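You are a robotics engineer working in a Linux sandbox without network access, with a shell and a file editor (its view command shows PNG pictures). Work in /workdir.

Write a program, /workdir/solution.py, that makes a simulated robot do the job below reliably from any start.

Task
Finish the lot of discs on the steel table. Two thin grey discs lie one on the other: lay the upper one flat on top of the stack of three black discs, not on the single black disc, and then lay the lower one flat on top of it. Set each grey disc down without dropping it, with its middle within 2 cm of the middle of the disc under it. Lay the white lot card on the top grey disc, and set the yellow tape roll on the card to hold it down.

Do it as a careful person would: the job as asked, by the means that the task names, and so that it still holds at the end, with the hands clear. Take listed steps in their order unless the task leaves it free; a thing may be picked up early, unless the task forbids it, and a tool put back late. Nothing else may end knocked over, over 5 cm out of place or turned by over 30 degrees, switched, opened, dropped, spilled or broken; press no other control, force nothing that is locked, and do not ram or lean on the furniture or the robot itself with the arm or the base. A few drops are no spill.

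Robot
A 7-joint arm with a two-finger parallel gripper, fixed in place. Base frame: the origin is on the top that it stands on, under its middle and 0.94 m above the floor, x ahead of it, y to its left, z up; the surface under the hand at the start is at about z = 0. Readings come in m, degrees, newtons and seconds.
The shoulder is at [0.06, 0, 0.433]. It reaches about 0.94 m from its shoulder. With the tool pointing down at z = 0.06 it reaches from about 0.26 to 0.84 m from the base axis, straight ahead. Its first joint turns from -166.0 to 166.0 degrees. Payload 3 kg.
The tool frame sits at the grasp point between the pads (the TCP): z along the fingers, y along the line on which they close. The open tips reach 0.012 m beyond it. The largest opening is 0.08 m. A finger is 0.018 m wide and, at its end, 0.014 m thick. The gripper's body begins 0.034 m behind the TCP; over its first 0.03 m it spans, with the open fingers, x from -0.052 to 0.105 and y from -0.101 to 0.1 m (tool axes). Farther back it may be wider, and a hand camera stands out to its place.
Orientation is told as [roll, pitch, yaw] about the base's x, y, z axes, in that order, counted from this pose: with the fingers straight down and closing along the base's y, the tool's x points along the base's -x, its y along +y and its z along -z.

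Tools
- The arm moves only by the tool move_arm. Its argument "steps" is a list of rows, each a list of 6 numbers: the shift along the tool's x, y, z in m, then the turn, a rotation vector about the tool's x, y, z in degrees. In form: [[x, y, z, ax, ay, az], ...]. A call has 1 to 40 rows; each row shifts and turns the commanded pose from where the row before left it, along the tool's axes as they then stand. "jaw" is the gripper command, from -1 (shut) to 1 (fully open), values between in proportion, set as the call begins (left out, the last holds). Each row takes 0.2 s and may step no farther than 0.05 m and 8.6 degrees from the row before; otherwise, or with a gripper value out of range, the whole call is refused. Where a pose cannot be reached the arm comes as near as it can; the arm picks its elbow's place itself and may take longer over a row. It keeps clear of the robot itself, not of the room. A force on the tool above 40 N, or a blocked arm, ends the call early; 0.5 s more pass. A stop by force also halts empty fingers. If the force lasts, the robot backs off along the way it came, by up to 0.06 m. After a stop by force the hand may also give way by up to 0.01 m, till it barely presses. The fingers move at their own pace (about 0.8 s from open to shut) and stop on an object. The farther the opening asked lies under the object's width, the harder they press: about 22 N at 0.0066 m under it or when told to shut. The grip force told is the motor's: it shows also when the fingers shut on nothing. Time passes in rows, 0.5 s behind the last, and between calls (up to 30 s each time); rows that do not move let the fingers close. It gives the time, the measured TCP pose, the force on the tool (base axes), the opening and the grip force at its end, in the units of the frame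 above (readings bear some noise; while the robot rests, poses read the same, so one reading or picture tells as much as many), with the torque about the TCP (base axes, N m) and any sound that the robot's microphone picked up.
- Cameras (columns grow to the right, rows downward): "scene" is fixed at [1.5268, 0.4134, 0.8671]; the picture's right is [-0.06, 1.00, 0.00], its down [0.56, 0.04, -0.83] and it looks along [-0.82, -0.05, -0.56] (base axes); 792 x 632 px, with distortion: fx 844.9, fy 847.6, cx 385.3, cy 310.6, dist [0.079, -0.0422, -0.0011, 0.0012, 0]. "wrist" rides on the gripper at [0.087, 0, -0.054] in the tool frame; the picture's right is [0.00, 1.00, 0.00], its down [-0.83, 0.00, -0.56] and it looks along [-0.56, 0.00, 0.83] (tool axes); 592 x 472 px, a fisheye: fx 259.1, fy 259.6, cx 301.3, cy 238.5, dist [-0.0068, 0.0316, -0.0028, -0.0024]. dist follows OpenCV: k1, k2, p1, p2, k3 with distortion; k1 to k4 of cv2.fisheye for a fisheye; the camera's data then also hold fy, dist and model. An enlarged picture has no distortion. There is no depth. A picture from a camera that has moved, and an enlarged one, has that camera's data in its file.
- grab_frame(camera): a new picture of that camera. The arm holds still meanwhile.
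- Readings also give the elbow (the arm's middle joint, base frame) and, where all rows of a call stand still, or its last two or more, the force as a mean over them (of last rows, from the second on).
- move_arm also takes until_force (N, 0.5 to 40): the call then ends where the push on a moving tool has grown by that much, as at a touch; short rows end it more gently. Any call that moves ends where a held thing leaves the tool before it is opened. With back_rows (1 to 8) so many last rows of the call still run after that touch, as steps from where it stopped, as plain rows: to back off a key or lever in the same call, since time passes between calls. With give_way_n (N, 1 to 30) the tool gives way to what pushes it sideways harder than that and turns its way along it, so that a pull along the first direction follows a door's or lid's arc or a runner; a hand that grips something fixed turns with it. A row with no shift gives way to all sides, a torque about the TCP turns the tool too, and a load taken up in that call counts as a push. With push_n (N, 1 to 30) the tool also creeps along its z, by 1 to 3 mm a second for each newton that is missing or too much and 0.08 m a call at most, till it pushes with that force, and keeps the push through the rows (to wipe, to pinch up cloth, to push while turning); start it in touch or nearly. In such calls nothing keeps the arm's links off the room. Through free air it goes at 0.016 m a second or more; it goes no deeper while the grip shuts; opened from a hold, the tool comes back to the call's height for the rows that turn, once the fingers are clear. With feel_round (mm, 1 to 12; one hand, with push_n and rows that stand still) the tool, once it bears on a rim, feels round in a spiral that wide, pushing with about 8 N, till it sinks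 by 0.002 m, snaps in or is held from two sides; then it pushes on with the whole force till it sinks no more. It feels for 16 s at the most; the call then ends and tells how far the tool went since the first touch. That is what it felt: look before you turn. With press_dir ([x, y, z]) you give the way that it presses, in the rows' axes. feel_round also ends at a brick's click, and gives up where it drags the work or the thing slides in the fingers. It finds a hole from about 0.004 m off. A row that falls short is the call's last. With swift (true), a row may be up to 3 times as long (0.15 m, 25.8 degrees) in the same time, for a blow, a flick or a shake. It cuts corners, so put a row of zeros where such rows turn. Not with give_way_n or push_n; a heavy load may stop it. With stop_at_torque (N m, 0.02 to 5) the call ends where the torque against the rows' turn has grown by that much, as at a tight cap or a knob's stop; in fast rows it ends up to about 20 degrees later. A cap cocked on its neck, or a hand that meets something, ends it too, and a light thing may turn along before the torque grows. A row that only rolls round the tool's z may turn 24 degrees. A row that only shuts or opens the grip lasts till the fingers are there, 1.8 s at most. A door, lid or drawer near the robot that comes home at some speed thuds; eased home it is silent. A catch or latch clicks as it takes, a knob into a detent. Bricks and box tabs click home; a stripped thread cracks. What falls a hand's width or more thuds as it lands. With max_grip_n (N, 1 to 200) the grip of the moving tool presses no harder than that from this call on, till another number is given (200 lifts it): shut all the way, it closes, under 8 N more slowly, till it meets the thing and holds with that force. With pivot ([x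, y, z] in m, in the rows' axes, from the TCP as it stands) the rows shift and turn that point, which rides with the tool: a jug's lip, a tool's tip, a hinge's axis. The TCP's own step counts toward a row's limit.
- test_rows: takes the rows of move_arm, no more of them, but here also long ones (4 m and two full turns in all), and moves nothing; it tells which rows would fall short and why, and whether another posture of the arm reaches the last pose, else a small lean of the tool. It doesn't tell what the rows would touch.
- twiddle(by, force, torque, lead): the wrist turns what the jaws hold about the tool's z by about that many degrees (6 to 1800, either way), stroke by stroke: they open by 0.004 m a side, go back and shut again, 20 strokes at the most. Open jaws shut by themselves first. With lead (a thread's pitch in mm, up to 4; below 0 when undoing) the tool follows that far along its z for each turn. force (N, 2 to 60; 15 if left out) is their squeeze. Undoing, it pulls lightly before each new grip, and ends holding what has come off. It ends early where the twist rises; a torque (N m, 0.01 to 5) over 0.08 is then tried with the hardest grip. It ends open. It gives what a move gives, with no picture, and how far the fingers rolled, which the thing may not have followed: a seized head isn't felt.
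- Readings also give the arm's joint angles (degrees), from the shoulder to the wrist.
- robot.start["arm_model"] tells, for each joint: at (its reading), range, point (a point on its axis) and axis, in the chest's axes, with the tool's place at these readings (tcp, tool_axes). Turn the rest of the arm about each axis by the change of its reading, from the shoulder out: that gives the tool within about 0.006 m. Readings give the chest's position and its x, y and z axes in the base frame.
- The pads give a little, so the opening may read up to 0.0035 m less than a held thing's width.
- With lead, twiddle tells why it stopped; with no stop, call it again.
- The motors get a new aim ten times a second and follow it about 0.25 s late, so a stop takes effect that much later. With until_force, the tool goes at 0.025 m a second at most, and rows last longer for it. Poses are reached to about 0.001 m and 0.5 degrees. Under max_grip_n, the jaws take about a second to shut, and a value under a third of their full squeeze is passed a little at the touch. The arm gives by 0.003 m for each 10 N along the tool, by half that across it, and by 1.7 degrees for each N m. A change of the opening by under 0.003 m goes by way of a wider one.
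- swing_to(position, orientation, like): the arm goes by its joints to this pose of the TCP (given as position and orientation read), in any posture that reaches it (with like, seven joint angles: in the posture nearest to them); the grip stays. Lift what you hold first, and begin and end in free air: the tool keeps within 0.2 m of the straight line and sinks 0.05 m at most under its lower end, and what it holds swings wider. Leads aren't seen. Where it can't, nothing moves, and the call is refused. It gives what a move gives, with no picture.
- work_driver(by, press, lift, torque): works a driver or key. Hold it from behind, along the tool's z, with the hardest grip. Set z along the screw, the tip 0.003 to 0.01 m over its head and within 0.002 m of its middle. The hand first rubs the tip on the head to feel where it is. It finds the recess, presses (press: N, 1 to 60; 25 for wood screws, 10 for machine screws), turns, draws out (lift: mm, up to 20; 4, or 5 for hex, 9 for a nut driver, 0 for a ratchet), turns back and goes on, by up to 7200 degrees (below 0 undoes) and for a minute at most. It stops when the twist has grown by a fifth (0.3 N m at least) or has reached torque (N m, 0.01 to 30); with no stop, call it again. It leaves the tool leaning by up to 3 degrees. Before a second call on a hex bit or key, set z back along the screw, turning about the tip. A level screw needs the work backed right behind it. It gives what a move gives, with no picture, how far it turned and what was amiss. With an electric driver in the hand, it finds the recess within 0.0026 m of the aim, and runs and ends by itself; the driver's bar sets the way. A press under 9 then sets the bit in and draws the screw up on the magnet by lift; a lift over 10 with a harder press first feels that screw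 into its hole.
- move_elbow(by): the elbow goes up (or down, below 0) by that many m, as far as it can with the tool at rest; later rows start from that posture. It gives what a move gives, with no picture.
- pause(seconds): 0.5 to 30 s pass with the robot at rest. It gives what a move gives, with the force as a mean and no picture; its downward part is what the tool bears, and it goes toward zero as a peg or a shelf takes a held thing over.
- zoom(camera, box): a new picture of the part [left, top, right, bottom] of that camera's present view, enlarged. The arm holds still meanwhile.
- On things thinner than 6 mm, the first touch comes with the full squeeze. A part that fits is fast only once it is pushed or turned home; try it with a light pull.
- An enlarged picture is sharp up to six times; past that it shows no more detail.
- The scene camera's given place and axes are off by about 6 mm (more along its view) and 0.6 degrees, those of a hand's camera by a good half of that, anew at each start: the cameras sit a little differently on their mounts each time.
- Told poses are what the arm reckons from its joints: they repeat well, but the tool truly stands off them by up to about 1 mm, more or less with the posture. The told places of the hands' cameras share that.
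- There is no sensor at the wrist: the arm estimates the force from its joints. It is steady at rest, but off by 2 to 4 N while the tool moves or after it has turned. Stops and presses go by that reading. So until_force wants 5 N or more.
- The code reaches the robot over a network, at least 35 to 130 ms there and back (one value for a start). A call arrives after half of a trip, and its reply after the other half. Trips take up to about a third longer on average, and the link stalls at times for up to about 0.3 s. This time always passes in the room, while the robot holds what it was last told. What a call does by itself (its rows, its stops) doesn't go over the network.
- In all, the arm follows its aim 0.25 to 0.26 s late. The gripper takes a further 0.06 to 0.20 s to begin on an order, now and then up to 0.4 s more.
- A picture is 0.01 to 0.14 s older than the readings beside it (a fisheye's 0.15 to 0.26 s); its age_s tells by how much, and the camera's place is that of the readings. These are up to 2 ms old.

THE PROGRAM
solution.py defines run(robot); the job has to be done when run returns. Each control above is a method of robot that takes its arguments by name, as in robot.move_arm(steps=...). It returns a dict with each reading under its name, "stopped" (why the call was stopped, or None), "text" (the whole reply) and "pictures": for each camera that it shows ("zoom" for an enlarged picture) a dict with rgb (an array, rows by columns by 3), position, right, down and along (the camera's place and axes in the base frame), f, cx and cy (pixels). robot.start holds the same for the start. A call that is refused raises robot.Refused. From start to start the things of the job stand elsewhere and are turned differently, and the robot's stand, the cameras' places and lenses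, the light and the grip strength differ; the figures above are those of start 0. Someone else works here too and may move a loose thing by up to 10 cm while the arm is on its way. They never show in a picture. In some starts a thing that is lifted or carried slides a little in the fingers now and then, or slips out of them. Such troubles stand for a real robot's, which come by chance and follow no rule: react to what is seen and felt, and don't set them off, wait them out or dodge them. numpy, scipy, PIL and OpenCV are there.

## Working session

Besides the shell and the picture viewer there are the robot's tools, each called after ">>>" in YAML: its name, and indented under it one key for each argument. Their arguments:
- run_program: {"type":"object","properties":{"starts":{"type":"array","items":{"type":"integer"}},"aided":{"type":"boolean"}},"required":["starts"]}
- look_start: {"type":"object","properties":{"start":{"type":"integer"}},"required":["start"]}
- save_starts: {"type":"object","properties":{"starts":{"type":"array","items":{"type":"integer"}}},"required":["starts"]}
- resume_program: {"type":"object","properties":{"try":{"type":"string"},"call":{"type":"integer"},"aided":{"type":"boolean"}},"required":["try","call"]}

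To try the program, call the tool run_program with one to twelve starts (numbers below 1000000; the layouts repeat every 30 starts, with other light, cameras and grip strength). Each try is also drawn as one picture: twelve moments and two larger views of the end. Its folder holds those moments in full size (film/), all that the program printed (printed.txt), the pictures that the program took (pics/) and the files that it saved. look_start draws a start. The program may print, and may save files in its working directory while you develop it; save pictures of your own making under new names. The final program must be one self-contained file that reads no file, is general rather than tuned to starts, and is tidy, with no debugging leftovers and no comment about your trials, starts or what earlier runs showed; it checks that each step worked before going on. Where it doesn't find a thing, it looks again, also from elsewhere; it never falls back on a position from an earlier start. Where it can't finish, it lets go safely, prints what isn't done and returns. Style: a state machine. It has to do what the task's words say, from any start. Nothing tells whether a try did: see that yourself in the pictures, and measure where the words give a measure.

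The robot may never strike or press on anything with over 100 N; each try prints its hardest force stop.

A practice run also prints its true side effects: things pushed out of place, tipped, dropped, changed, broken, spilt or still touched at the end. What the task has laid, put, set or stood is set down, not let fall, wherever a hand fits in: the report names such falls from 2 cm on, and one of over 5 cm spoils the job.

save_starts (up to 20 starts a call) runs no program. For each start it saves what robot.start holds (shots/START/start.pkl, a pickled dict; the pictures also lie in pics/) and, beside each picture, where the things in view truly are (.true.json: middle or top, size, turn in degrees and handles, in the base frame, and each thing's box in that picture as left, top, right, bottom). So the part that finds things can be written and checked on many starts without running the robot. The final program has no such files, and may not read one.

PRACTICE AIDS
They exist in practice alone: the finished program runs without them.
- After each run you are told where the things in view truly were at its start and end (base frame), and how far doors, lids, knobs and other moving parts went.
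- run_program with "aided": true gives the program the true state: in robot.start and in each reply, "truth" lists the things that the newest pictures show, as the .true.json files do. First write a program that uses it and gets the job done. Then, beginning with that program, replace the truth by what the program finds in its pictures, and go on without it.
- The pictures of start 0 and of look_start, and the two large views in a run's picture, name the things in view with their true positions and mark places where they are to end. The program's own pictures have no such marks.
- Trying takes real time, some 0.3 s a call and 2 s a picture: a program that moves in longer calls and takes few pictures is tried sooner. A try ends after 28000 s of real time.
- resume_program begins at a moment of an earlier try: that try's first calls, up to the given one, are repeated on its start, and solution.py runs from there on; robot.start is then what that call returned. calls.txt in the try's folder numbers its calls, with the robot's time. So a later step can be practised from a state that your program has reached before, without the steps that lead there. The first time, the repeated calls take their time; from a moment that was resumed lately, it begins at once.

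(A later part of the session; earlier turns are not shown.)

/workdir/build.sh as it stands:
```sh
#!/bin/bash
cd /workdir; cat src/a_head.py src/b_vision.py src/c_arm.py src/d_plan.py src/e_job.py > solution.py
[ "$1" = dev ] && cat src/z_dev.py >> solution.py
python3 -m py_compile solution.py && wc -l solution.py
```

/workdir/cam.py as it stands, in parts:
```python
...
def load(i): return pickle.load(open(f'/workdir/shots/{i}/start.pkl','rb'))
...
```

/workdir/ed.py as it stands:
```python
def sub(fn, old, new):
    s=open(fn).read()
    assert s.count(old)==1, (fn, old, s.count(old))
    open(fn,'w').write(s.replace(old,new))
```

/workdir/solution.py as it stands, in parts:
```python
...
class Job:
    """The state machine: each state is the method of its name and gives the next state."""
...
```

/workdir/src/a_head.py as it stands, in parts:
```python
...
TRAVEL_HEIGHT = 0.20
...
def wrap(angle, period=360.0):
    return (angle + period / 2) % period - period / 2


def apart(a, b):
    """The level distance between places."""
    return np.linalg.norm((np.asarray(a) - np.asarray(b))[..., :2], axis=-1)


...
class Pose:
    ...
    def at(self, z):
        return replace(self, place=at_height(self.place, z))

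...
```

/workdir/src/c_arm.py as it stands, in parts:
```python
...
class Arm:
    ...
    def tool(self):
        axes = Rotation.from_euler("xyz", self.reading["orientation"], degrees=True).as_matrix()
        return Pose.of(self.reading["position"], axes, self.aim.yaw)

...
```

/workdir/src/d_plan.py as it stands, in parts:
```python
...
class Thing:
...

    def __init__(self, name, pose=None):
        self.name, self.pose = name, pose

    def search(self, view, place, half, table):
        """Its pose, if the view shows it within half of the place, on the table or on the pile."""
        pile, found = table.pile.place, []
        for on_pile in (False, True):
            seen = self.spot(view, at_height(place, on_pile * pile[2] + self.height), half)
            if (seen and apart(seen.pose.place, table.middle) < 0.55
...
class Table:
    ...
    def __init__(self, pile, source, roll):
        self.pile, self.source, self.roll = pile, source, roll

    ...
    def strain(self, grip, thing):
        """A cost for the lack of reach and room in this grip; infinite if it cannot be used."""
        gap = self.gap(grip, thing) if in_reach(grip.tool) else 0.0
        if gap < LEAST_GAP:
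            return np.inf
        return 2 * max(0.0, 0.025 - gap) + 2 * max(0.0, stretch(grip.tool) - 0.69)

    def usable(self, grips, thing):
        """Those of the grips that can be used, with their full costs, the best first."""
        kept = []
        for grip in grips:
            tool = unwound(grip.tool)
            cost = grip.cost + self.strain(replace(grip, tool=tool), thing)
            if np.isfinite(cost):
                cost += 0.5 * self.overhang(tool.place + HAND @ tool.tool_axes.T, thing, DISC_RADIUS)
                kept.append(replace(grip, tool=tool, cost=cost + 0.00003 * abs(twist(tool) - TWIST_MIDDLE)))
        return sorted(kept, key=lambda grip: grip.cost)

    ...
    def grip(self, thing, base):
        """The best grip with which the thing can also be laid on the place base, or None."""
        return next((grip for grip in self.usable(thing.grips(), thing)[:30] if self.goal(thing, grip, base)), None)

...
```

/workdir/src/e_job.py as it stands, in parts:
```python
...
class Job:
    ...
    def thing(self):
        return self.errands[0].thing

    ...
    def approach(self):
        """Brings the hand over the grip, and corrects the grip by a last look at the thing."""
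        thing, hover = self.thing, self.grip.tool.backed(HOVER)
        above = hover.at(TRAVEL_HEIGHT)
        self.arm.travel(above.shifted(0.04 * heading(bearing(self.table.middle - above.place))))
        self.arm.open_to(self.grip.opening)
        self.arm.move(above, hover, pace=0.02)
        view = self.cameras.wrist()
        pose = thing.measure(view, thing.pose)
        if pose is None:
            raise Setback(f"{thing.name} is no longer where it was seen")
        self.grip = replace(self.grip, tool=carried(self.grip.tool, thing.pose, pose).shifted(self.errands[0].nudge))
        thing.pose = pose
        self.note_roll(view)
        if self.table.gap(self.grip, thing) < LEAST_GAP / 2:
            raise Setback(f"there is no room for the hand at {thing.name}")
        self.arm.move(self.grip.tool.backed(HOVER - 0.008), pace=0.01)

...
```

```bash
cd /workdir; python3 - <<'EOF'
import pickle
for f in ('old','new'):
    R=pickle.load(open(f'/tmp/{f}.pkl','rb'))
    print(f,[(r[0][5:],r[1],r[2]) for r in R if r[2][0] and r[2][0]>0.02])
EOF
cat > /tmp/p8.py <<'EOF'
from ed import sub
J='src/e_job.py'; P='src/d_plan.py'
sub(P,'''    def __init__(self, name, pose=None):
        self.name, self.pose = name, pose
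''','''    def __init__(self, name, pose=None):
        self.name, self.pose = name, pose
        self.tried = []     # the tool poses in which it has been approached

    def repeats(self, tool):
        """How often it has been approached at this place and from this side."""
        return sum(apart(tool.place, old.place) < 0.03 and abs(wrap(tool.yaw - old.yaw)) < 40 for old in self.tried)
''')
sub(P,'''        """Those of the grips that can be used, with their full costs, the best first."""''',
'''        """Those of the grips that can be used, the best first; one that has been tried gives way to others."""''')
sub(P,'''            cost = grip.cost + self.strain(replace(grip, tool=tool), thing)
''','''            cost = grip.cost + 0.04 * thing.repeats(tool) + self.strain(replace(grip, tool=tool), thing)
''')
sub(J,'''        above = hover.at(TRAVEL_HEIGHT)
''','''        thing.tried.append(self.grip.tool)
        above = hover.at(TRAVEL_HEIGHT)
''')
EOF
PYTHONPATH=. python3 /tmp/p8.py; ./build.sh dev; cat tp.py | head -50
```

```text
old [('018_start1/pics/166_wrist.png', 'CHECK/roll', (9.0, False, 1.0)), ('018_start1/pics/187_wrist.png', 'FIND', (9.0, False, 1.0)), ('018_start1/pics/208_wrist.png', 'FIND', (9.0, False, 1.0)), ('018_start1/pics/229_wrist.png', 'CHECK', (9.0, False, 0.9836065573770492)), ('018_start1/pics/233_wrist.png', 'FIND/roll', (9.0, False, 1.0))]
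new [('018_start1/pics/166_wrist.png', 'CHECK/roll', (9.0, False, 360.0)), ('018_start1/pics/187_wrist.png', 'FIND', (9.0, False, 260.0)), ('018_start1/pics/208_wrist.png', 'FIND', (9.0, False, 260.0)), ('018_start1/pics/233_wrist.png', 'FIND/roll', (9.0, False, 360.0))]
1390 solution.py
import sys,time
exec(''.join(open('src/'+f).read() for f in ('a_head.py','b_vision.py','c_arm.py','d_plan.py')))
from cam import load,truth
def setup(i):
    T=truth(i); g=lambda n:[t for t in T if t['name']==n]
    P=lambda t:Pose(np.array([*t['centre'][:2],t['foot_top_z'][1]]),t['yaw'])
    st=P(max(g('black disc'),key=lambda t:t['centre'][2])); gs=sorted(map(P,g('thin grey disc')),key=lambda p:-p.place[2])
    return st,gs,P(g('index card')[0]),P(g('tape roll')[0])
if __name__=='__main__':
  for i in [int(a) for a in sys.argv[1:]] or range(30):
    st,gs,c,r=setup(i); roll=Roll('r',r); tb=Table(st,gs[0].place,roll); line=f'{i}:'; t0=time.time()
    for gp in gs:
        d=Disc('d',gp); g=tb.grip(d,tb.pile.place); t=g.tool; go=tb.goal(d,g,tb.pile.place); e=carried(t,gp,go)
        line+=f' D tw{twist(t):.0f}->{twist(e):.0f} s{stretch(e):.3f} off{apart(go.place,st.place)*1000:.0f}'
        tb.pile=tb.pile.shifted(GREY_THICK*UP)
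    card=Card('c',c); g=tb.grip(card,tb.card_place())
    if g is None:
        dr=tb.drag(card)
        if dr is None:
            sp=tb.spare_place(card); gr=tb.grip(roll,sp); line+=f' PARK {sp.round(2)} {gr.opening}'; roll.pose=Pose(sp+0.04*UP); dr=tb.drag(card)
        p,sh=dr; p=p.tool; line+=f' | drag tilt{p.tilt:.0f} tw{twist(p):.0f} s{stretch(p):.3f} off{apart(p.place,c.place)*1000:.0f} len{np.linalg.norm(sh):.2f} dir{wrap(bearing(sh)-azimuth(c.place)-180):.0f}'
        card.pose=c.shifted(sh); g=tb.grip(card,tb.card_place())
    go=tb.goal(card,g,tb.card_place()); t=g.tool
    line+=f' | C tw{twist(t):.0f} s{stretch(t):.3f} off{apart(t.place,card.pose.place)*1000:.0f} gap{tb.gap(g,card)*1000:.0f} ->off{apart(go.place,st.place)*1000:.0f}'
    g=tb.grip(roll,go.place); g2=tb.goal(roll,g,go.place); t=g.tool
    line+=f' | R op{g.opening*1000:.0f} tw{twist(t):.0f} tilt{t.tilt:.0f} z{t.place[2]*1000:.0f} gap{tb.gap(g,roll)*1000:.0f} ->off{apart(g2.place,go.place)*1000:.0f} {time.time()-t0:.1f}s'
    print(line,flush=True)
```

```bash
cd /workdir; cat > src/z_blind.py <<'EOF'

# dev: the first last-looks at each thing fail
_ap = Job.approach
def _blind(self):
    th = self.thing; th.n = getattr(th, 'n', 0) + 1
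    if th.n <= (2 if isinstance(th, Disc) else 1):
        th.measure = lambda *a: None
    try: return _ap(self)
    finally: th.__dict__.pop('measure', None)
Job.approach = _blind
EOF
./build.sh dev; cat src/z_blind.py >> solution.py; python3 -m py_compile solution.py
```

```text
1390 solution.py
```

>>> run_program:
  starts: [540028,1,2,10,13,19,0,18]
  aided: true

```text
start 540028: the program ran to its end; ended at 316 s after 182 calls; force stops 0; side effects: none; picture: runs/023_start540028/film.png
truly, at the start (base frame, m): thin grey disc middle [0.29, 0.318, 0.02], turned -135.0 degrees; black disc middle [0.746, 0.322, 0.05], turned -125.0 degrees; thin grey disc middle [0.325, 0.269, 0.007], turned -135.0 degrees; index card middle [0.449, 0.562, 0.001], turned -142.0 degrees; tape roll middle [0.649, 0.554, 0.02], turned 130.0 degrees; marker quill middle [0.527, -0.039, 0.223], slid to -0.0 (shut 0.0, open 0.055); marker head middle [0.437, -0.129, 0.304], turned to 0.0 degrees (shut -100.0, open 100.0); air valve middle [0.75, 0.043, 0.023], turned -115.0 degrees; black disc middle [0.746, 0.319, 0.03], turned -125.0 degrees; air hose middle [0.741, -0.273, 0.007]; solenoid valve middle [0.67, -0.306, 0.025], turned -125.0 degrees; black disc middle [0.744, 0.324, 0.01], turned -127.0 degrees
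truly, at the end (base frame, m): thin grey disc middle [0.747, 0.322, 0.067], turned 115.0 degrees; black disc middle [0.746, 0.322, 0.05], turned -125.0 degrees; thin grey disc middle [0.747, 0.322, 0.08], turned -125.0 degrees; index card middle [0.747, 0.322, 0.087], turned -170.0 degrees; tape roll middle [0.747, 0.319, 0.108], turned 105.0 degrees; marker quill middle [0.527, -0.039, 0.223], slid to -0.0 (shut 0.0, open 0.055); black disc middle [0.746, 0.319, 0.03], turned -125.0 degrees; black disc middle [0.744, 0.324, 0.01], turned -127.0 degrees; marker head middle [0.437, -0.129, 0.304], turned to 0.0 degrees (shut -100.0, open 100.0); marker pilot tube middle [0.461, -0.104, 0.45]
truly, parts that move: marker quill slides from 0 (shut) to 55 (open) mm: -0 at the start, -0 to -0 on the way, -0 at the end; marker head turns from -100 (shut) to 100 (open) degrees: 0 at the start, 0 to 0 on the way, 0 at the end
TAKE: the upper grey disc is no longer where it was seen
TAKE: the upper grey disc is no longer where it was seen
TAKE: the lower grey disc is no longer where it was seen
TAKE: the lower grey disc is no longer where it was seen
TAKE: the lot card is no longer where it was seen
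TAKE: the tape roll is no longer where it was seen
The lot is finished.

start 1: the program ran to its end; ended at 410 s after 225 calls; force stops 0; side effects: none; picture: runs/023_start1/film.png
truly, at the start (base frame, m): thin grey disc middle [0.48, 0.02, 0.02], turned -180.0 degrees; black disc middle [0.805, -0.3, 0.05], turned -170.0 degrees; thin grey disc middle [0.47, -0.04, 0.007], turned 180.0 degrees; index card middle [0.919, 0.061, 0.001], turned -72.0 degrees; tape roll middle [0.815, -0.044, 0.02], turned 178.0 degrees; marker quill middle [0.395, -0.4, 0.223], slid to -0.0 (shut 0.0, open 0.055); marker head middle [0.268, -0.4, 0.304], turned to 0.0 degrees (shut -100.0, open 100.0); air valve middle [0.61, -0.5, 0.023], turned -160.0 degrees; black disc middle [0.804, -0.302, 0.03], turned -170.0 degrees; black disc middle [0.805, -0.297, 0.01], turned -172.0 degrees
truly, at the end (base frame, m): thin grey disc middle [0.805, -0.3, 0.067], turned 158.0 degrees; black disc middle [0.805, -0.3, 0.05], turned -170.0 degrees; thin grey disc middle [0.803, -0.299, 0.08], turned -82.0 degrees; index card middle [0.779, -0.291, 0.087], turned -97.0 degrees; tape roll middle [0.778, -0.29, 0.108], turned 153.0 degrees; marker quill middle [0.395, -0.4, 0.223], slid to -0.0 (shut 0.0, open 0.055); marker head middle [0.268, -0.4, 0.304], turned to 0.0 degrees (shut -100.0, open 100.0); black disc middle [0.804, -0.302, 0.03], turned -170.0 degrees; black disc middle [0.805, -0.297, 0.01], turned -172.0 degrees
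truly, parts that move: marker quill slides from 0 (shut) to 55 (open) mm: -0 at the start, -0 to -0 on the way, -0 at the end; marker head turns from -100 (shut) to 100 (open) degrees: 0 at the start, 0 to 0 on the way, 0 at the end
TAKE: the upper grey disc is no longer where it was seen
TAKE: the upper grey disc is no longer where it was seen
TAKE: the lower grey disc is no longer where it was seen
TAKE: the lower grey disc is no longer where it was seen
TAKE: the tape roll is no longer where it was seen
DRAG: the lot card is no longer where it was seen
The lot is finished.

start 2: the program ran to its end; ended at 294 s after 183 calls; force stops 0; side effects: none; picture: runs/023_start2/film.png
truly, at the start (base frame, m): thin grey disc middle [0.254, 0.283, 0.02], turned -135.0 degrees; black disc middle [0.711, 0.287, 0.05], turned -125.0 degrees; thin grey disc middle [0.29, 0.233, 0.007], turned -135.0 degrees; index card middle [0.528, 0.516, 0.001], turned -100.0 degrees; tape roll middle [0.366, 0.502, 0.02], turned -36.0 degrees
truly, at the end (base frame, m): thin grey disc middle [0.713, 0.287, 0.067], turned -156.0 degrees; black disc middle [0.711, 0.287, 0.05], turned -125.0 degrees; thin grey disc middle [0.714, 0.288, 0.08], turned -156.0 degrees; index card middle [0.715, 0.288, 0.087], turned -126.0 degrees; tape roll middle [0.716, 0.289, 0.108], turned -65.0 degrees; marker quill middle [0.491, -0.074, 0.223], slid to -0.0 (shut 0.0, open 0.055); black disc middle [0.711, 0.284, 0.03], turned -125.0 degrees; black disc middle [0.708, 0.288, 0.01], turned -127.0 degrees
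truly, parts that move: marker quill slides from 0 (shut) to 55 (open) mm: -0 at the start, -0 to -0 on the way, -0 at the end; marker head turns from -100 (shut) to 100 (open) degrees: 0 at the start, 0 to 0 on the way, 0 at the end
TAKE: the upper grey disc is no longer where it was seen
TAKE: the upper grey disc is no longer where it was seen
TAKE: the lower grey disc is no longer where it was seen
TAKE: the lower grey disc is no longer where it was seen
TAKE: the lot card is no longer where it was seen
TAKE: the tape roll is no longer where it was seen
The lot is finished.

start 10: the program ran to its end; ended at 316 s after 183 calls; force stops 0; side effects: none; picture: runs/023_start10/film.png
truly, at the start (base frame, m): thin grey disc middle [0.325, 0.354, 0.02], turned -135.0 degrees; black disc middle [0.781, 0.357, 0.05], turned -125.0 degrees; thin grey disc middle [0.361, 0.304, 0.007], turned -135.0 degrees; index card middle [0.515, 0.61, 0.001], turned 82.0 degrees; tape roll middle [0.566, 0.497, 0.02], turned -136.0 degrees; marker quill middle [0.562, -0.003, 0.223], slid to -0.0 (shut 0.0, open 0.055); marker head middle [0.472, -0.093, 0.304], turned to 0.0 degrees (shut -100.0, open 100.0); black disc middle [0.782, 0.355, 0.03], turned -125.0 degrees; black disc middle [0.779, 0.359, 0.01], turned -127.0 degrees
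truly, at the end (base frame, m): thin grey disc middle [0.778, 0.355, 0.067], turned -154.0 degrees; black disc middle [0.781, 0.357, 0.05], turned -125.0 degrees; thin grey disc middle [0.778, 0.355, 0.08], turned -33.0 degrees; index card middle [0.754, 0.342, 0.087], turned 56.0 degrees; tape roll middle [0.754, 0.343, 0.108], turned -155.0 degrees; marker quill middle [0.562, -0.003, 0.223], slid to -0.0 (shut 0.0, open 0.055); black disc middle [0.782, 0.355, 0.03], turned -125.0 degrees; black disc middle [0.779, 0.359, 0.01], turned -127.0 degrees; marker head middle [0.472, -0.093, 0.304], turned to 0.0 degrees (shut -100.0, open 100.0)
truly, parts that move: marker quill slides from 0 (shut) to 55 (open) mm: -0 at the start, -0 to -0 on the way, -0 at the end; marker head turns from -100 (shut) to 100 (open) degrees: 0 at the start, 0 to 0 on the way, 0 at the end
TAKE: the upper grey disc is no longer where it was seen
TAKE: the upper grey disc is no longer where it was seen
TAKE: the lower grey disc is no longer where it was seen
TAKE: the lower grey disc is no longer where it was seen
TAKE: the lot card is no longer where it was seen
TAKE: the tape roll is no longer where it was seen
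The lot is finished.

start 13: the program ran to its end; ended at 373 s after 214 calls; force stops 0; side effects: none; picture: runs/023_start13/film.png
truly, at the start (base frame, m): thin grey disc middle [0.29, 0.318, 0.02], turned -135.0 degrees; black disc middle [0.746, 0.322, 0.05], turned -125.0 degrees; thin grey disc middle [0.325, 0.269, 0.007], turned -135.0 degrees; index card middle [0.575, 0.648, 0.001], turned 148.0 degrees; tape roll middle [0.54, 0.163, 0.02], turned -60.0 degrees; marker quill middle [0.527, -0.039, 0.223], slid to -0.0 (shut 0.0, open 0.055); marker head middle [0.437, -0.129, 0.304], turned to 0.0 degrees (shut -100.0, open 100.0); marker pilot tube middle [0.461, -0.104, 0.45]; air valve middle [0.75, 0.043, 0.023], turned -115.0 degrees; black disc middle [0.746, 0.319, 0.03], turned -125.0 degrees
truly, at the end (base frame, m): thin grey disc middle [0.747, 0.321, 0.067], turned 115.0 degrees; black disc middle [0.746, 0.322, 0.05], turned -125.0 degrees; thin grey disc middle [0.747, 0.323, 0.08], turned -125.0 degrees; index card middle [0.749, 0.322, 0.087], turned 115.0 degrees; tape roll middle [0.748, 0.323, 0.108], turned -50.0 degrees; marker quill middle [0.527, -0.039, 0.223], slid to -0.0 (shut 0.0, open 0.055); black disc middle [0.746, 0.319, 0.03], turned -125.0 degrees; black disc middle [0.744, 0.324, 0.01], turned -127.0 degrees
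truly, parts that move: marker quill slides from 0 (shut) to 55 (open) mm: -0 at the start, -0 to -0 on the way, -0 at the end; marker head turns from -100 (shut) to 100 (open) degrees: 0 at the start, 0 to 0 on the way, 0 at the end
TAKE: the upper grey disc is no longer where it was seen
TAKE: the upper grey disc is no longer where it was seen
TAKE: the lower grey disc is no longer where it was seen
TAKE: the lower grey disc is no longer where it was seen
DRAG: the lot card is no longer where it was seen
TAKE: the tape roll is no longer where it was seen
The lot is finished.

start 19: the program ran to its end; ended at 334 s after 198 calls; force stops 0; side effects: none; picture: runs/023_start19/film.png
truly, at the start (base frame, m): thin grey disc middle [0.48, 0.02, 0.02], turned 180.0 degrees; black disc middle [0.805, -0.3, 0.05], turned -170.0 degrees; thin grey disc middle [0.47, -0.04, 0.007], turned 180.0 degrees; index card middle [0.908, 0.054, 0.001], turned -170.0 degrees; tape roll middle [0.695, 0.036, 0.02], turned 180.0 degrees; marker quill middle [0.395, -0.4, 0.223], slid to -0.0 (shut 0.0, open 0.055); marker head middle [0.268, -0.4, 0.304], turned to 0.0 degrees (shut -100.0, open 100.0); marker pilot tube middle [0.302, -0.4, 0.45]; air valve middle [0.61, -0.5, 0.023], turned -160.0 degrees
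truly, at the end (base frame, m): thin grey disc middle [0.806, -0.301, 0.067], turned 158.0 degrees; black disc middle [0.805, -0.3, 0.05], turned -170.0 degrees; thin grey disc middle [0.806, -0.302, 0.08], turned -142.0 degrees; index card middle [0.778, -0.291, 0.087], turned 158.0 degrees; tape roll middle [0.776, -0.291, 0.108], turned 158.0 degrees; marker quill middle [0.395, -0.4, 0.223], slid to -0.0 (shut 0.0, open 0.055); black disc middle [0.803, -0.302, 0.03], turned -170.0 degrees; marker head middle [0.268, -0.4, 0.304], turned to 0.0 degrees (shut -100.0, open 100.0); marker pilot tube middle [0.302, -0.4, 0.45]; black disc middle [0.804, -0.297, 0.01], turned -172.0 degrees
truly, parts that move: marker quill slides from 0 (shut) to 55 (open) mm: -0 at the start, -0 to -0 on the way, -0 at the end; marker head turns from -100 (shut) to 100 (open) degrees: 0 at the start, 0 to 0 on the way, 0 at the end
TAKE: the upper grey disc is no longer where it was seen
TAKE: the upper grey disc is no longer where it was seen
TAKE: the lower grey disc is no longer where it was seen
TAKE: the lower grey disc is no longer where it was seen
DRAG: the lot card is no longer where it was seen
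TAKE: the tape roll is no longer where it was seen
The lot is finished.

start 0: the program ran to its end; ended at 390 s after 226 calls; force stops 0; side effects: none; picture: runs/023_start0/film.png
truly, at the start (base frame, m): thin grey disc middle [0.29, 0.318, 0.02], turned -135.0 degrees; black disc middle [0.746, 0.322, 0.05], turned -125.0 degrees; thin grey disc middle [0.325, 0.269, 0.007], turned -135.0 degrees; index card middle [0.641, 0.598, 0.001], turned -50.0 degrees; tape roll middle [0.499, 0.571, 0.02], turned 146.0 degrees
truly, at the end (base frame, m): thin grey disc middle [0.747, 0.322, 0.067], turned 115.0 degrees; black disc middle [0.746, 0.322, 0.05], turned -125.0 degrees; thin grey disc middle [0.747, 0.323, 0.08], turned -125.0 degrees; index card middle [0.747, 0.324, 0.087], turned -64.0 degrees; tape roll middle [0.748, 0.323, 0.108], turned 116.0 degrees; marker quill middle [0.527, -0.039, 0.223], slid to -0.0 (shut 0.0, open 0.055); black disc middle [0.746, 0.319, 0.03], turned -125.0 degrees; black disc middle [0.744, 0.324, 0.01], turned -127.0 degrees; marker head middle [0.437, -0.129, 0.304], turned to 0.0 degrees (shut -100.0, open 100.0)
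truly, parts that move: marker quill slides from 0 (shut) to 55 (open) mm: -0 at the start, -0 to -0 on the way, -0 at the end; marker head turns from -100 (shut) to 100 (open) degrees: 0 at the start, 0 to 0 on the way, 0 at the end
TAKE: the upper grey disc is no longer where it was seen
TAKE: the upper grey disc is no longer where it was seen
TAKE: the lower grey disc is no longer where it was seen
TAKE: the lower grey disc is no longer where it was seen
TAKE: the tape roll is no longer where it was seen
DRAG: the lot card is no longer where it was seen
The lot is finished.

start 18: the program ran to its end; ended at 351 s after 198 calls; force stops 0; side effects: none; picture: runs/023_start18/film.png
truly, at the start (base frame, m): thin grey disc middle [0.325, 0.354, 0.02], turned -135.0 degrees; black disc middle [0.781, 0.357, 0.05], turned -125.0 degrees; thin grey disc middle [0.361, 0.304, 0.007], turned -135.0 degrees; index card middle [0.6, 0.588, 0.001], turned 133.0 degrees; tape roll middle [0.56, 0.2, 0.02], turned -154.0 degrees
truly, at the end (base frame, m): thin grey disc middle [0.782, 0.358, 0.067], turned -154.0 degrees; black disc middle [0.781, 0.357, 0.05], turned -125.0 degrees; thin grey disc middle [0.782, 0.358, 0.08], turned -33.0 degrees; index card middle [0.754, 0.345, 0.087], turned 116.0 degrees; tape roll middle [0.753, 0.344, 0.108], turned -143.0 degrees; marker quill middle [0.562, -0.003, 0.223], slid to -0.0 (shut 0.0, open 0.055); black disc middle [0.782, 0.355, 0.03], turned -125.0 degrees; black disc middle [0.779, 0.359, 0.01], turned -127.0 degrees
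truly, parts that move: marker quill slides from 0 (shut) to 55 (open) mm: -0 at the start, -0 to -0 on the way, -0 at the end; marker head turns from -100 (shut) to 100 (open) degrees: 0 at the start, 0 to 0 on the way, 0 at the end
TAKE: the upper grey disc is no longer where it was seen
TAKE: the upper grey disc is no longer where it was seen
TAKE: the lower grey disc is no longer where it was seen
TAKE: the lower grey disc is no longer where it was seen
DRAG: the lot card is no longer where it was seen
TAKE: the tape roll is no longer where it was seen
The lot is finished.
```

```bash
cd /workdir; ./build.sh; awk 'length>120{print FNR": "length}' solution.py; grep -nE "open\(|truth|_Spy|_blind|INJECT|dev" solution.py; tail -5 solution.py; md5sum solution.py; python3 -c "
import random; random.seed(5); L=list(range(30)); random.shuffle(L); print([30*random.randrange(19000,33000)+k for k in L])"
```

```text
1350 solution.py
        return State.DONE


def run(robot):
    Job(robot).run()
e38cb3575db59edb430a26eab6b92221  solution.py
[648424, 944516, 961813, 605342, 638200, 873729, 873509, 788664, 632262, 634997, 570898, 572616, 672945, 950238, 675921, 651513, 651815, 712171, 724147, 667754, 835020, 903166, 877550, 670677, 659302, 909475, 666761, 758363, 716858, 580609]
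```

>>> run_program:
  starts: [600028,630001,660012,690020,720003,750026,780008,810016,840022,870005,900019,930030]

```text
start 600028: the program ran to its end; ended at 210 s after 116 calls; force stops 0; side effects: none; picture: runs/024_start600028/film.png
truly, at the start (base frame, m): thin grey disc middle [0.29, 0.318, 0.02], turned -135.0 degrees; black disc middle [0.746, 0.322, 0.05], turned -125.0 degrees; thin grey disc middle [0.325, 0.269, 0.007], turned -135.0 degrees; index card middle [0.449, 0.562, 0.001], turned -142.0 degrees; tape roll middle [0.649, 0.554, 0.02], turned 130.0 degrees; marker quill middle [0.527, -0.039, 0.223], slid to -0.0 (shut 0.0, open 0.055); marker head middle [0.437, -0.129, 0.304], turned to 0.0 degrees (shut -100.0, open 100.0); air valve middle [0.75, 0.043, 0.023], turned -115.0 degrees; black disc middle [0.746, 0.319, 0.03], turned -125.0 degrees; black disc middle [0.744, 0.324, 0.01], turned -127.0 degrees
truly, at the end (base frame, m): thin grey disc middle [0.748, 0.322, 0.067], turned 175.0 degrees; black disc middle [0.746, 0.322, 0.05], turned -125.0 degrees; thin grey disc middle [0.75, 0.322, 0.08], turned -155.0 degrees; index card middle [0.749, 0.321, 0.087], turned -170.0 degrees; tape roll middle [0.751, 0.324, 0.108], turned 114.0 degrees; marker quill middle [0.527, -0.039, 0.223], slid to -0.0 (shut 0.0, open 0.055); black disc middle [0.746, 0.319, 0.03], turned -125.0 degrees; black disc middle [0.744, 0.324, 0.01], turned -127.0 degrees
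truly, parts that move: marker quill slides from 0 (shut) to 55 (open) mm: -0 at the start, -0 to -0 on the way, -0 at the end; marker head turns from -100 (shut) to 100 (open) degrees: 0 at the start, 0 to 0 on the way, 0 at the end
The lot is finished.

start 630001: the program ran to its end; ended at 332 s after 174 calls; force stops 0; side effects: none; picture: runs/024_start630001/film.png
truly, at the start (base frame, m): thin grey disc middle [0.48, 0.02, 0.02], turned -180.0 degrees; black disc middle [0.805, -0.3, 0.05], turned -170.0 degrees; thin grey disc middle [0.47, -0.04, 0.007], turned 180.0 degrees; index card middle [0.919, 0.061, 0.001], turned -72.0 degrees; tape roll middle [0.815, -0.044, 0.02], turned 178.0 degrees; marker quill middle [0.395, -0.4, 0.223], slid to -0.0 (shut 0.0, open 0.055); marker head middle [0.268, -0.4, 0.304], turned to 0.0 degrees (shut -100.0, open 100.0)
truly, at the end (base frame, m): thin grey disc middle [0.805, -0.299, 0.067], turned 38.0 degrees; black disc middle [0.805, -0.3, 0.05], turned -170.0 degrees; thin grey disc middle [0.807, -0.299, 0.08], turned -142.0 degrees; index card middle [0.779, -0.289, 0.087], turned -97.0 degrees; tape roll middle [0.779, -0.288, 0.108], turned 152.0 degrees; marker quill middle [0.395, -0.4, 0.223], slid to -0.0 (shut 0.0, open 0.055); marker head middle [0.268, -0.4, 0.304], turned to 0.0 degrees (shut -100.0, open 100.0); black disc middle [0.804, -0.302, 0.03], turned -170.0 degrees; black disc middle [0.805, -0.297, 0.01], turned -172.0 degrees
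truly, parts that move: marker quill slides from 0 (shut) to 55 (open) mm: -0 at the start, -0 to -0 on the way, -0 at the end; marker head turns from -100 (shut) to 100 (open) degrees: 0 at the start, 0 to 0 on the way, 0 at the end
The lot is finished.

start 660012: the program ran to its end; ended at 319 s after 171 calls; force stops 0; side effects: none; picture: runs/024_start660012/film.png
truly, at the start (base frame, m): thin grey disc middle [0.325, 0.354, 0.02], turned -135.0 degrees; black disc middle [0.781, 0.357, 0.05], turned -125.0 degrees; thin grey disc middle [0.361, 0.304, 0.007], turned -135.0 degrees; index card middle [0.6, 0.66, 0.001], turned 117.0 degrees; tape roll middle [0.53, 0.564, 0.02], turned 48.0 degrees; marker quill middle [0.562, -0.003, 0.223], slid to -0.0 (shut 0.0, open 0.055); marker head middle [0.472, -0.093, 0.304], turned to 0.0 degrees (shut -100.0, open 100.0); black disc middle [0.782, 0.355, 0.03], turned -125.0 degrees
truly, at the end (base frame, m): thin grey disc middle [0.782, 0.358, 0.067], turned 86.0 degrees; black disc middle [0.781, 0.357, 0.05], turned -125.0 degrees; thin grey disc middle [0.782, 0.358, 0.08], turned 26.0 degrees; index card middle [0.753, 0.344, 0.087], turned 101.0 degrees; tape roll middle [0.752, 0.344, 0.108], turned 32.0 degrees; marker quill middle [0.562, -0.003, 0.223], slid to -0.0 (shut 0.0, open 0.055); black disc middle [0.782, 0.355, 0.03], turned -125.0 degrees; black disc middle [0.779, 0.359, 0.01], turned -127.0 degrees
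truly, parts that move: marker quill slides from 0 (shut) to 55 (open) mm: -0 at the start, -0 to -0 on the way, -0 at the end; marker head turns from -100 (shut) to 100 (open) degrees: 0 at the start, 0 to 0 on the way, 0 at the end
DRAG: the lot card is no longer where it was seen
The lot is finished.

start 690020: the program ran to its end; ended at 212 s after 117 calls; force stops 0; side effects: none; picture: runs/024_start690020/film.png
truly, at the start (base frame, m): thin grey disc middle [0.29, 0.318, 0.02], turned -135.0 degrees; black disc middle [0.746, 0.322, 0.05], turned -125.0 degrees; thin grey disc middle [0.325, 0.269, 0.007], turned -135.0 degrees; index card middle [0.567, 0.556, 0.001], turned 94.0 degrees; tape roll middle [0.516, 0.375, 0.02], turned -135.0 degrees
truly, at the end (base frame, m): thin grey disc middle [0.747, 0.322, 0.067], turned 175.0 degrees; black disc middle [0.746, 0.322, 0.05], turned -125.0 degrees; thin grey disc middle [0.747, 0.322, 0.08], turned 175.0 degrees; index card middle [0.748, 0.322, 0.087], turned 70.0 degrees; tape roll middle [0.747, 0.324, 0.108], turned -155.0 degrees; marker quill middle [0.527, -0.039, 0.223], slid to -0.0 (shut 0.0, open 0.055); black disc middle [0.746, 0.319, 0.03], turned -125.0 degrees; black disc middle [0.744, 0.324, 0.01], turned -127.0 degrees; marker head middle [0.437, -0.129, 0.304], turned to 0.0 degrees (shut -100.0, open 100.0); marker pilot tube middle [0.461, -0.104, 0.45]
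truly, parts that move: marker quill slides from 0 (shut) to 55 (open) mm: -0 at the start, -0 to -0 on the way, -0 at the end; marker head turns from -100 (shut) to 100 (open) degrees: 0 at the start, 0 to 0 on the way, 0 at the end
The lot is finished.

start 720003: the program ran to its end; ended at 212 s after 117 calls; force stops 0; side effects: none; picture: runs/024_start720003/film.png
truly, at the start (base frame, m): thin grey disc middle [0.29, 0.318, 0.02], turned -135.0 degrees; black disc middle [0.746, 0.322, 0.05], turned -125.0 degrees; thin grey disc middle [0.325, 0.269, 0.007], turned -135.0 degrees; index card middle [0.448, 0.525, 0.001], turned -161.0 degrees; tape roll middle [0.516, 0.375, 0.02], turned -135.0 degrees
truly, at the end (base frame, m): thin grey disc middle [0.747, 0.321, 0.067], turned 175.0 degrees; black disc middle [0.746, 0.322, 0.05], turned -125.0 degrees; thin grey disc middle [0.748, 0.322, 0.08], turned -155.0 degrees; index card middle [0.748, 0.321, 0.087], turned 175.0 degrees; tape roll middle [0.748, 0.322, 0.108], turned -155.0 degrees; marker quill middle [0.527, -0.039, 0.223], slid to -0.0 (shut 0.0, open 0.055); black disc middle [0.746, 0.319, 0.03], turned -125.0 degrees; black disc middle [0.744, 0.324, 0.01], turned -127.0 degrees; marker head middle [0.437, -0.129, 0.304], turned to 0.0 degrees (shut -100.0, open 100.0)
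truly, parts that move: marker quill slides from 0 (shut) to 55 (open) mm: -0 at the start, -0 to -0 on the way, -0 at the end; marker head turns from -100 (shut) to 100 (open) degrees: 0 at the start, 0 to 0 on the way, 0 at the end
The lot is finished.

start 750026: the program ran to its end; ended at 310 s after 160 calls; force stops 0; side effects: none; picture: runs/024_start750026/film.png
truly, at the start (base frame, m): thin grey disc middle [0.325, 0.354, 0.02], turned -135.0 degrees; black disc middle [0.781, 0.357, 0.05], turned -125.0 degrees; thin grey disc middle [0.361, 0.304, 0.007], turned -135.0 degrees; index card middle [0.633, 0.617, 0.001], turned -25.0 degrees; tape roll middle [0.543, 0.519, 0.02], turned -46.0 degrees
truly, at the end (base frame, m): thin grey disc middle [0.782, 0.358, 0.067], turned 87.0 degrees; black disc middle [0.781, 0.357, 0.05], turned -125.0 degrees; thin grey disc middle [0.781, 0.358, 0.08], turned -93.0 degrees; index card middle [0.755, 0.344, 0.087], turned -33.0 degrees; tape roll middle [0.755, 0.344, 0.108], turned -62.0 degrees; marker quill middle [0.562, -0.003, 0.223], slid to -0.0 (shut 0.0, open 0.055); black disc middle [0.782, 0.355, 0.03], turned -125.0 degrees; black disc middle [0.779, 0.359, 0.01], turned -127.0 degrees; marker head middle [0.472, -0.093, 0.304], turned to 0.0 degrees (shut -100.0, open 100.0)
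truly, parts that move: marker quill slides from 0 (shut) to 55 (open) mm: -0 at the start, -0 to -0 on the way, -0 at the end; marker head turns from -100 (shut) to 100 (open) degrees: 0 at the start, 0 to 0 on the way, 0 at the end
The lot is finished.

start 780008: the program ran to its end; ended at 230 s after 129 calls; force stops 0; side effects: none; picture: runs/024_start780008/film.png
truly, at the start (base frame, m): thin grey disc middle [0.254, 0.283, 0.02], turned -135.0 degrees; black disc middle [0.711, 0.287, 0.05], turned -125.0 degrees; thin grey disc middle [0.29, 0.233, 0.007], turned -135.0 degrees; index card middle [0.528, 0.507, 0.001], turned -47.0 degrees; tape roll middle [0.475, 0.376, 0.02], turned -133.0 degrees
truly, at the end (base frame, m): thin grey disc middle [0.713, 0.287, 0.067], turned -156.0 degrees; black disc middle [0.711, 0.287, 0.05], turned -125.0 degrees; thin grey disc middle [0.714, 0.287, 0.08], turned -156.0 degrees; index card middle [0.715, 0.288, 0.087], turned -66.0 degrees; tape roll middle [0.716, 0.289, 0.108], turned -154.0 degrees; marker quill middle [0.491, -0.074, 0.223], slid to -0.0 (shut 0.0, open 0.055); black disc middle [0.711, 0.284, 0.03], turned -125.0 degrees; black disc middle [0.708, 0.288, 0.01], turned -127.0 degrees
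truly, parts that move: marker quill slides from 0 (shut) to 55 (open) mm: -0 at the start, -0 to -0 on the way, -0 at the end; marker head turns from -100 (shut) to 100 (open) degrees: 0 at the start, 0 to 0 on the way, 0 at the end
TAKE: the lot card is no longer where it was seen
The lot is finished.

start 810016: the program ran to its end; ended at 242 s after 133 calls; force stops 0; side effects: none; picture: runs/024_start810016/film.png
truly, at the start (base frame, m): thin grey disc middle [0.29, 0.318, 0.02], turned -135.0 degrees; black disc middle [0.746, 0.322, 0.05], turned -125.0 degrees; thin grey disc middle [0.325, 0.269, 0.007], turned -135.0 degrees; index card middle [0.575, 0.64, 0.001], turned -158.0 degrees; tape roll middle [0.558, 0.472, 0.02], turned 14.0 degrees; marker quill middle [0.527, -0.039, 0.223], slid to -0.0 (shut 0.0, open 0.055); air valve middle [0.75, 0.043, 0.023], turned -115.0 degrees; marker head middle [0.437, -0.129, 0.304], turned to 0.0 degrees (shut -100.0, open 100.0); black disc middle [0.746, 0.319, 0.03], turned -125.0 degrees; black disc middle [0.744, 0.324, 0.01], turned -127.0 degrees; air hose middle [0.741, -0.273, 0.007]; black disc middle [1.004, 0.071, 0.01], turned -105.0 degrees; solenoid valve middle [0.67, -0.306, 0.025], turned -125.0 degrees
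truly, at the end (base frame, m): thin grey disc middle [0.748, 0.322, 0.067], turned 175.0 degrees; black disc middle [0.746, 0.322, 0.05], turned -125.0 degrees; thin grey disc middle [0.749, 0.322, 0.08], turned -155.0 degrees; index card middle [0.749, 0.322, 0.087], turned 175.0 degrees; tape roll middle [0.75, 0.324, 0.108], turned -6.0 degrees; marker quill middle [0.527, -0.039, 0.223], slid to -0.0 (shut 0.0, open 0.055); black disc middle [0.746, 0.319, 0.03], turned -125.0 degrees; black disc middle [0.744, 0.324, 0.01], turned -127.0 degrees
truly, parts that move: marker quill slides from 0 (shut) to 55 (open) mm: -0 at the start, -0 to -0 on the way, -0 at the end; marker head turns from -100 (shut) to 100 (open) degrees: 0 at the start, 0 to 0 on the way, 0 at the end
The lot is finished.

start 840022: the program ran to its end; ended at 210 s after 117 calls; force stops 0; side effects: none; picture: runs/024_start840022/film.png
truly, at the start (base frame, m): thin grey disc middle [0.29, 0.318, 0.02], turned -135.0 degrees; black disc middle [0.746, 0.322, 0.05], turned -125.0 degrees; thin grey disc middle [0.325, 0.269, 0.007], turned -135.0 degrees; index card middle [0.566, 0.546, 0.001], turned 98.0 degrees; tape roll middle [0.426, 0.525, 0.02], turned -126.0 degrees
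truly, at the end (base frame, m): thin grey disc middle [0.747, 0.32, 0.067], turned 175.0 degrees; black disc middle [0.746, 0.322, 0.05], turned -125.0 degrees; thin grey disc middle [0.748, 0.319, 0.08], turned 115.0 degrees; index card middle [0.749, 0.318, 0.087], turned 70.0 degrees; tape roll middle [0.749, 0.318, 0.108], turned -161.0 degrees; marker quill middle [0.527, -0.039, 0.223], slid to -0.0 (shut 0.0, open 0.055); black disc middle [0.746, 0.319, 0.03], turned -125.0 degrees; black disc middle [0.744, 0.324, 0.01], turned -127.0 degrees
truly, parts that move: marker quill slides from 0 (shut) to 55 (open) mm: -0 at the start, -0 to -0 on the way, -0 at the end; marker head turns from -100 (shut) to 100 (open) degrees: 0 at the start, 0 to 0 on the way, 0 at the end
The lot is finished.

start 870005: the program ran to its end; ended at 234 s after 128 calls; force stops 0; side effects: none; picture: runs/024_start870005/film.png
truly, at the start (base frame, m): thin grey disc middle [0.29, 0.318, 0.02], turned -135.0 degrees; black disc middle [0.746, 0.322, 0.05], turned -125.0 degrees; thin grey disc middle [0.325, 0.269, 0.007], turned -135.0 degrees; index card middle [0.467, 0.611, 0.001], turned 32.0 degrees; tape roll middle [0.554, 0.456, 0.02], turned 137.0 degrees; marker quill middle [0.527, -0.039, 0.223], slid to -0.0 (shut 0.0, open 0.055); marker head middle [0.437, -0.129, 0.304], turned to 0.0 degrees (shut -100.0, open 100.0); black disc middle [0.746, 0.319, 0.03], turned -125.0 degrees; air valve middle [0.75, 0.043, 0.023], turned -115.0 degrees; black disc middle [0.744, 0.324, 0.01], turned -127.0 degrees
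truly, at the end (base frame, m): thin grey disc middle [0.746, 0.321, 0.067], turned 175.0 degrees; black disc middle [0.746, 0.322, 0.05], turned -125.0 degrees; thin grey disc middle [0.747, 0.322, 0.08], turned -155.0 degrees; index card middle [0.747, 0.323, 0.087], turned -5.0 degrees; tape roll middle [0.747, 0.325, 0.108], turned 118.0 degrees; marker quill middle [0.527, -0.039, 0.223], slid to -0.0 (shut 0.0, open 0.055); black disc middle [0.746, 0.319, 0.03], turned -125.0 degrees; black disc middle [0.744, 0.324, 0.01], turned -127.0 degrees; marker head middle [0.437, -0.129, 0.304], turned to 0.0 degrees (shut -100.0, open 100.0)
truly, parts that move: marker quill slides from 0 (shut) to 55 (open) mm: -0 at the start, -0 to -0 on the way, -0 at the end; marker head turns from -100 (shut) to 100 (open) degrees: 0 at the start, 0 to 0 on the way, 0 at the end
TAKE: the tape roll is no longer where it was seen
The lot is finished.

start 900019: the program ran to its end; ended at 249 s after 132 calls; force stops 0; side effects: none; picture: runs/024_start900019/film.png
truly, at the start (base frame, m): thin grey disc middle [0.48, 0.02, 0.02], turned 180.0 degrees; black disc middle [0.805, -0.3, 0.05], turned -170.0 degrees; thin grey disc middle [0.47, -0.04, 0.007], turned 180.0 degrees; index card middle [0.908, 0.054, 0.001], turned -170.0 degrees; tape roll middle [0.695, 0.036, 0.02], turned 180.0 degrees; marker quill middle [0.395, -0.4, 0.223], slid to -0.0 (shut 0.0, open 0.055); marker head middle [0.268, -0.4, 0.304], turned to 0.0 degrees (shut -100.0, open 100.0); marker pilot tube middle [0.302, -0.4, 0.45]; orange air line middle [0.142, -0.426, 0.004]; air valve middle [0.07, -0.16, 0.023], turned 150.0 degrees; marker inner arm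 middle [-0.002, -0.4, 0.212], turned to -0.0 degrees (shut -40.0, open 70.0); air valve middle [0.61, -0.5, 0.023], turned -160.0 degrees
truly, at the end (base frame, m): thin grey disc middle [0.8, -0.299, 0.067], turned 38.0 degrees; black disc middle [0.805, -0.3, 0.05], turned -170.0 degrees; thin grey disc middle [0.801, -0.299, 0.08], turned -142.0 degrees; index card middle [0.78, -0.29, 0.087], turned 158.0 degrees; tape roll middle [0.779, -0.29, 0.108], turned 158.0 degrees; marker quill middle [0.395, -0.4, 0.223], slid to -0.0 (shut 0.0, open 0.055); marker head middle [0.268, -0.4, 0.304], turned to 0.0 degrees (shut -100.0, open 100.0); black disc middle [0.803, -0.302, 0.03], turned -170.0 degrees; black disc middle [0.804, -0.297, 0.01], turned -172.0 degrees
truly, parts that move: marker quill slides from 0 (shut) to 55 (open) mm: -0 at the start, -0 to -0 on the way, -0 at the end; marker head turns from -100 (shut) to 100 (open) degrees: 0 at the start, 0 to 0 on the way, 0 at the end; marker inner arm turns from -40 (shut) to 70 (open) degrees: -0 at the start, -0 to -0 on the way, -0 at the end
The lot is finished.

start 930030: the program ran to its end; ended at 300 s after 160 calls; force stops 0; side effects: none; picture: runs/024_start930030/film.png
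truly, at the start (base frame, m): thin grey disc middle [0.29, 0.318, 0.02], turned -135.0 degrees; black disc middle [0.746, 0.322, 0.05], turned -125.0 degrees; thin grey disc middle [0.325, 0.269, 0.007], turned -135.0 degrees; index card middle [0.641, 0.598, 0.001], turned -50.0 degrees; tape roll middle [0.499, 0.571, 0.02], turned 146.0 degrees; black disc middle [0.746, 0.319, 0.03], turned -125.0 degrees; black disc middle [0.744, 0.324, 0.01], turned -127.0 degrees
truly, at the end (base frame, m): thin grey disc middle [0.747, 0.322, 0.067], turned 175.0 degrees; black disc middle [0.746, 0.322, 0.05], turned -125.0 degrees; thin grey disc middle [0.748, 0.323, 0.08], turned -155.0 degrees; index card middle [0.749, 0.323, 0.087], turned -65.0 degrees; tape roll middle [0.75, 0.322, 0.108], turned 112.0 degrees; marker quill middle [0.527, -0.039, 0.223], slid to -0.0 (shut 0.0, open 0.055); black disc middle [0.746, 0.319, 0.03], turned -125.0 degrees; black disc middle [0.744, 0.324, 0.01], turned -127.0 degrees; marker head middle [0.437, -0.129, 0.304], turned to 0.0 degrees (shut -100.0, open 100.0)
truly, parts that move: marker quill slides from 0 (shut) to 55 (open) mm: -0 at the start, -0 to -0 on the way, -0 at the end; marker head turns from -100 (shut) to 100 (open) degrees: 0 at the start, 0 to 0 on the way, 0 at the end
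The lot is finished.
```

```bash
cd /workdir && md5sum solution.py && wc -l solution.py && python3 -m py_compile solution.py && ls && ls -d */024* 2>/dev/null | head -20; grep -n "open(\|np.load\|pickle\|imwrite\|truth" solution.py | head
```

```text
e38cb3575db59edb430a26eab6b92221  solution.py
1350 solution.py
__pycache__
build.sh
cam.py
dist.py
e1.py
e2.py
e3.py
e4.py
e5.py
ed.py
explib.py
mont.py
pics
runs
sh.sh
shots
slides.py
slip.sh
solution.py
src
start0
summ.py
t_c.py
t_lean.py
t_m.py
t_r.py
t_r2.py
t_rr.py
tc.py
tl.py
tp.py
tv.py
v
runs/024_start600028
runs/024_start630001
runs/024_start660012
runs/024_start690020
runs/024_start720003
runs/024_start750026
runs/024_start780008
runs/024_start810016
runs/024_start840022
runs/024_start870005
runs/024_start900019
runs/024_start930030
```

```bash
cd /workdir && ls runs/024_start600028 && for d in runs/024_*; do echo "== $d"; cat $d/printed.txt | head -30; done; cat summ.py
```

```text
calls.txt
film
film.png
pics
printed.txt
solution.py
== runs/024_start600028
The lot is finished.
== runs/024_start630001
The lot is finished.
== runs/024_start660012
DRAG: the lot card is no longer where it was seen
The lot is finished.
== runs/024_start690020
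The lot is finished.
== runs/024_start720003
The lot is finished.
== runs/024_start750026
The lot is finished.
== runs/024_start780008
TAKE: the lot card is no longer where it was seen
The lot is finished.
== runs/024_start810016
The lot is finished.
== runs/024_start840022
The lot is finished.
== runs/024_start870005
TAKE: the tape roll is no longer where it was seen
The lot is finished.
== runs/024_start900019
The lot is finished.
== runs/024_start930030
The lot is finished.
import pickle,json,sys
import numpy as np
for i in range(30):
    try: s=pickle.load(open(f'shots/{i}/start.pkl','rb'))
    except Exception as e: continue
    t=json.load(open(f'shots/{i}/pics/000_scene.true.json'))['things']
    t2=json.load(open(f'shots/{i}/pics/000_wrist.true.json'))['things']
    print(i,'tcp',s['position'],'chest',s['chest position'],'sh',s['arm_model']['point'][0],'cam',s['pictures']['scene']['position'])
    seen=set()
    for x in t+t2:
        k=(x['name'],str(x.get('centre')))
        if k in seen: continue
        seen.add(k)
        if 'size' in x: print('    ',x['name'],x['centre'],x['size'][:2] if x['name']!='thin grey disc' else '',x['yaw'],x['foot_top_z'])
        else: print('    ',x)
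```

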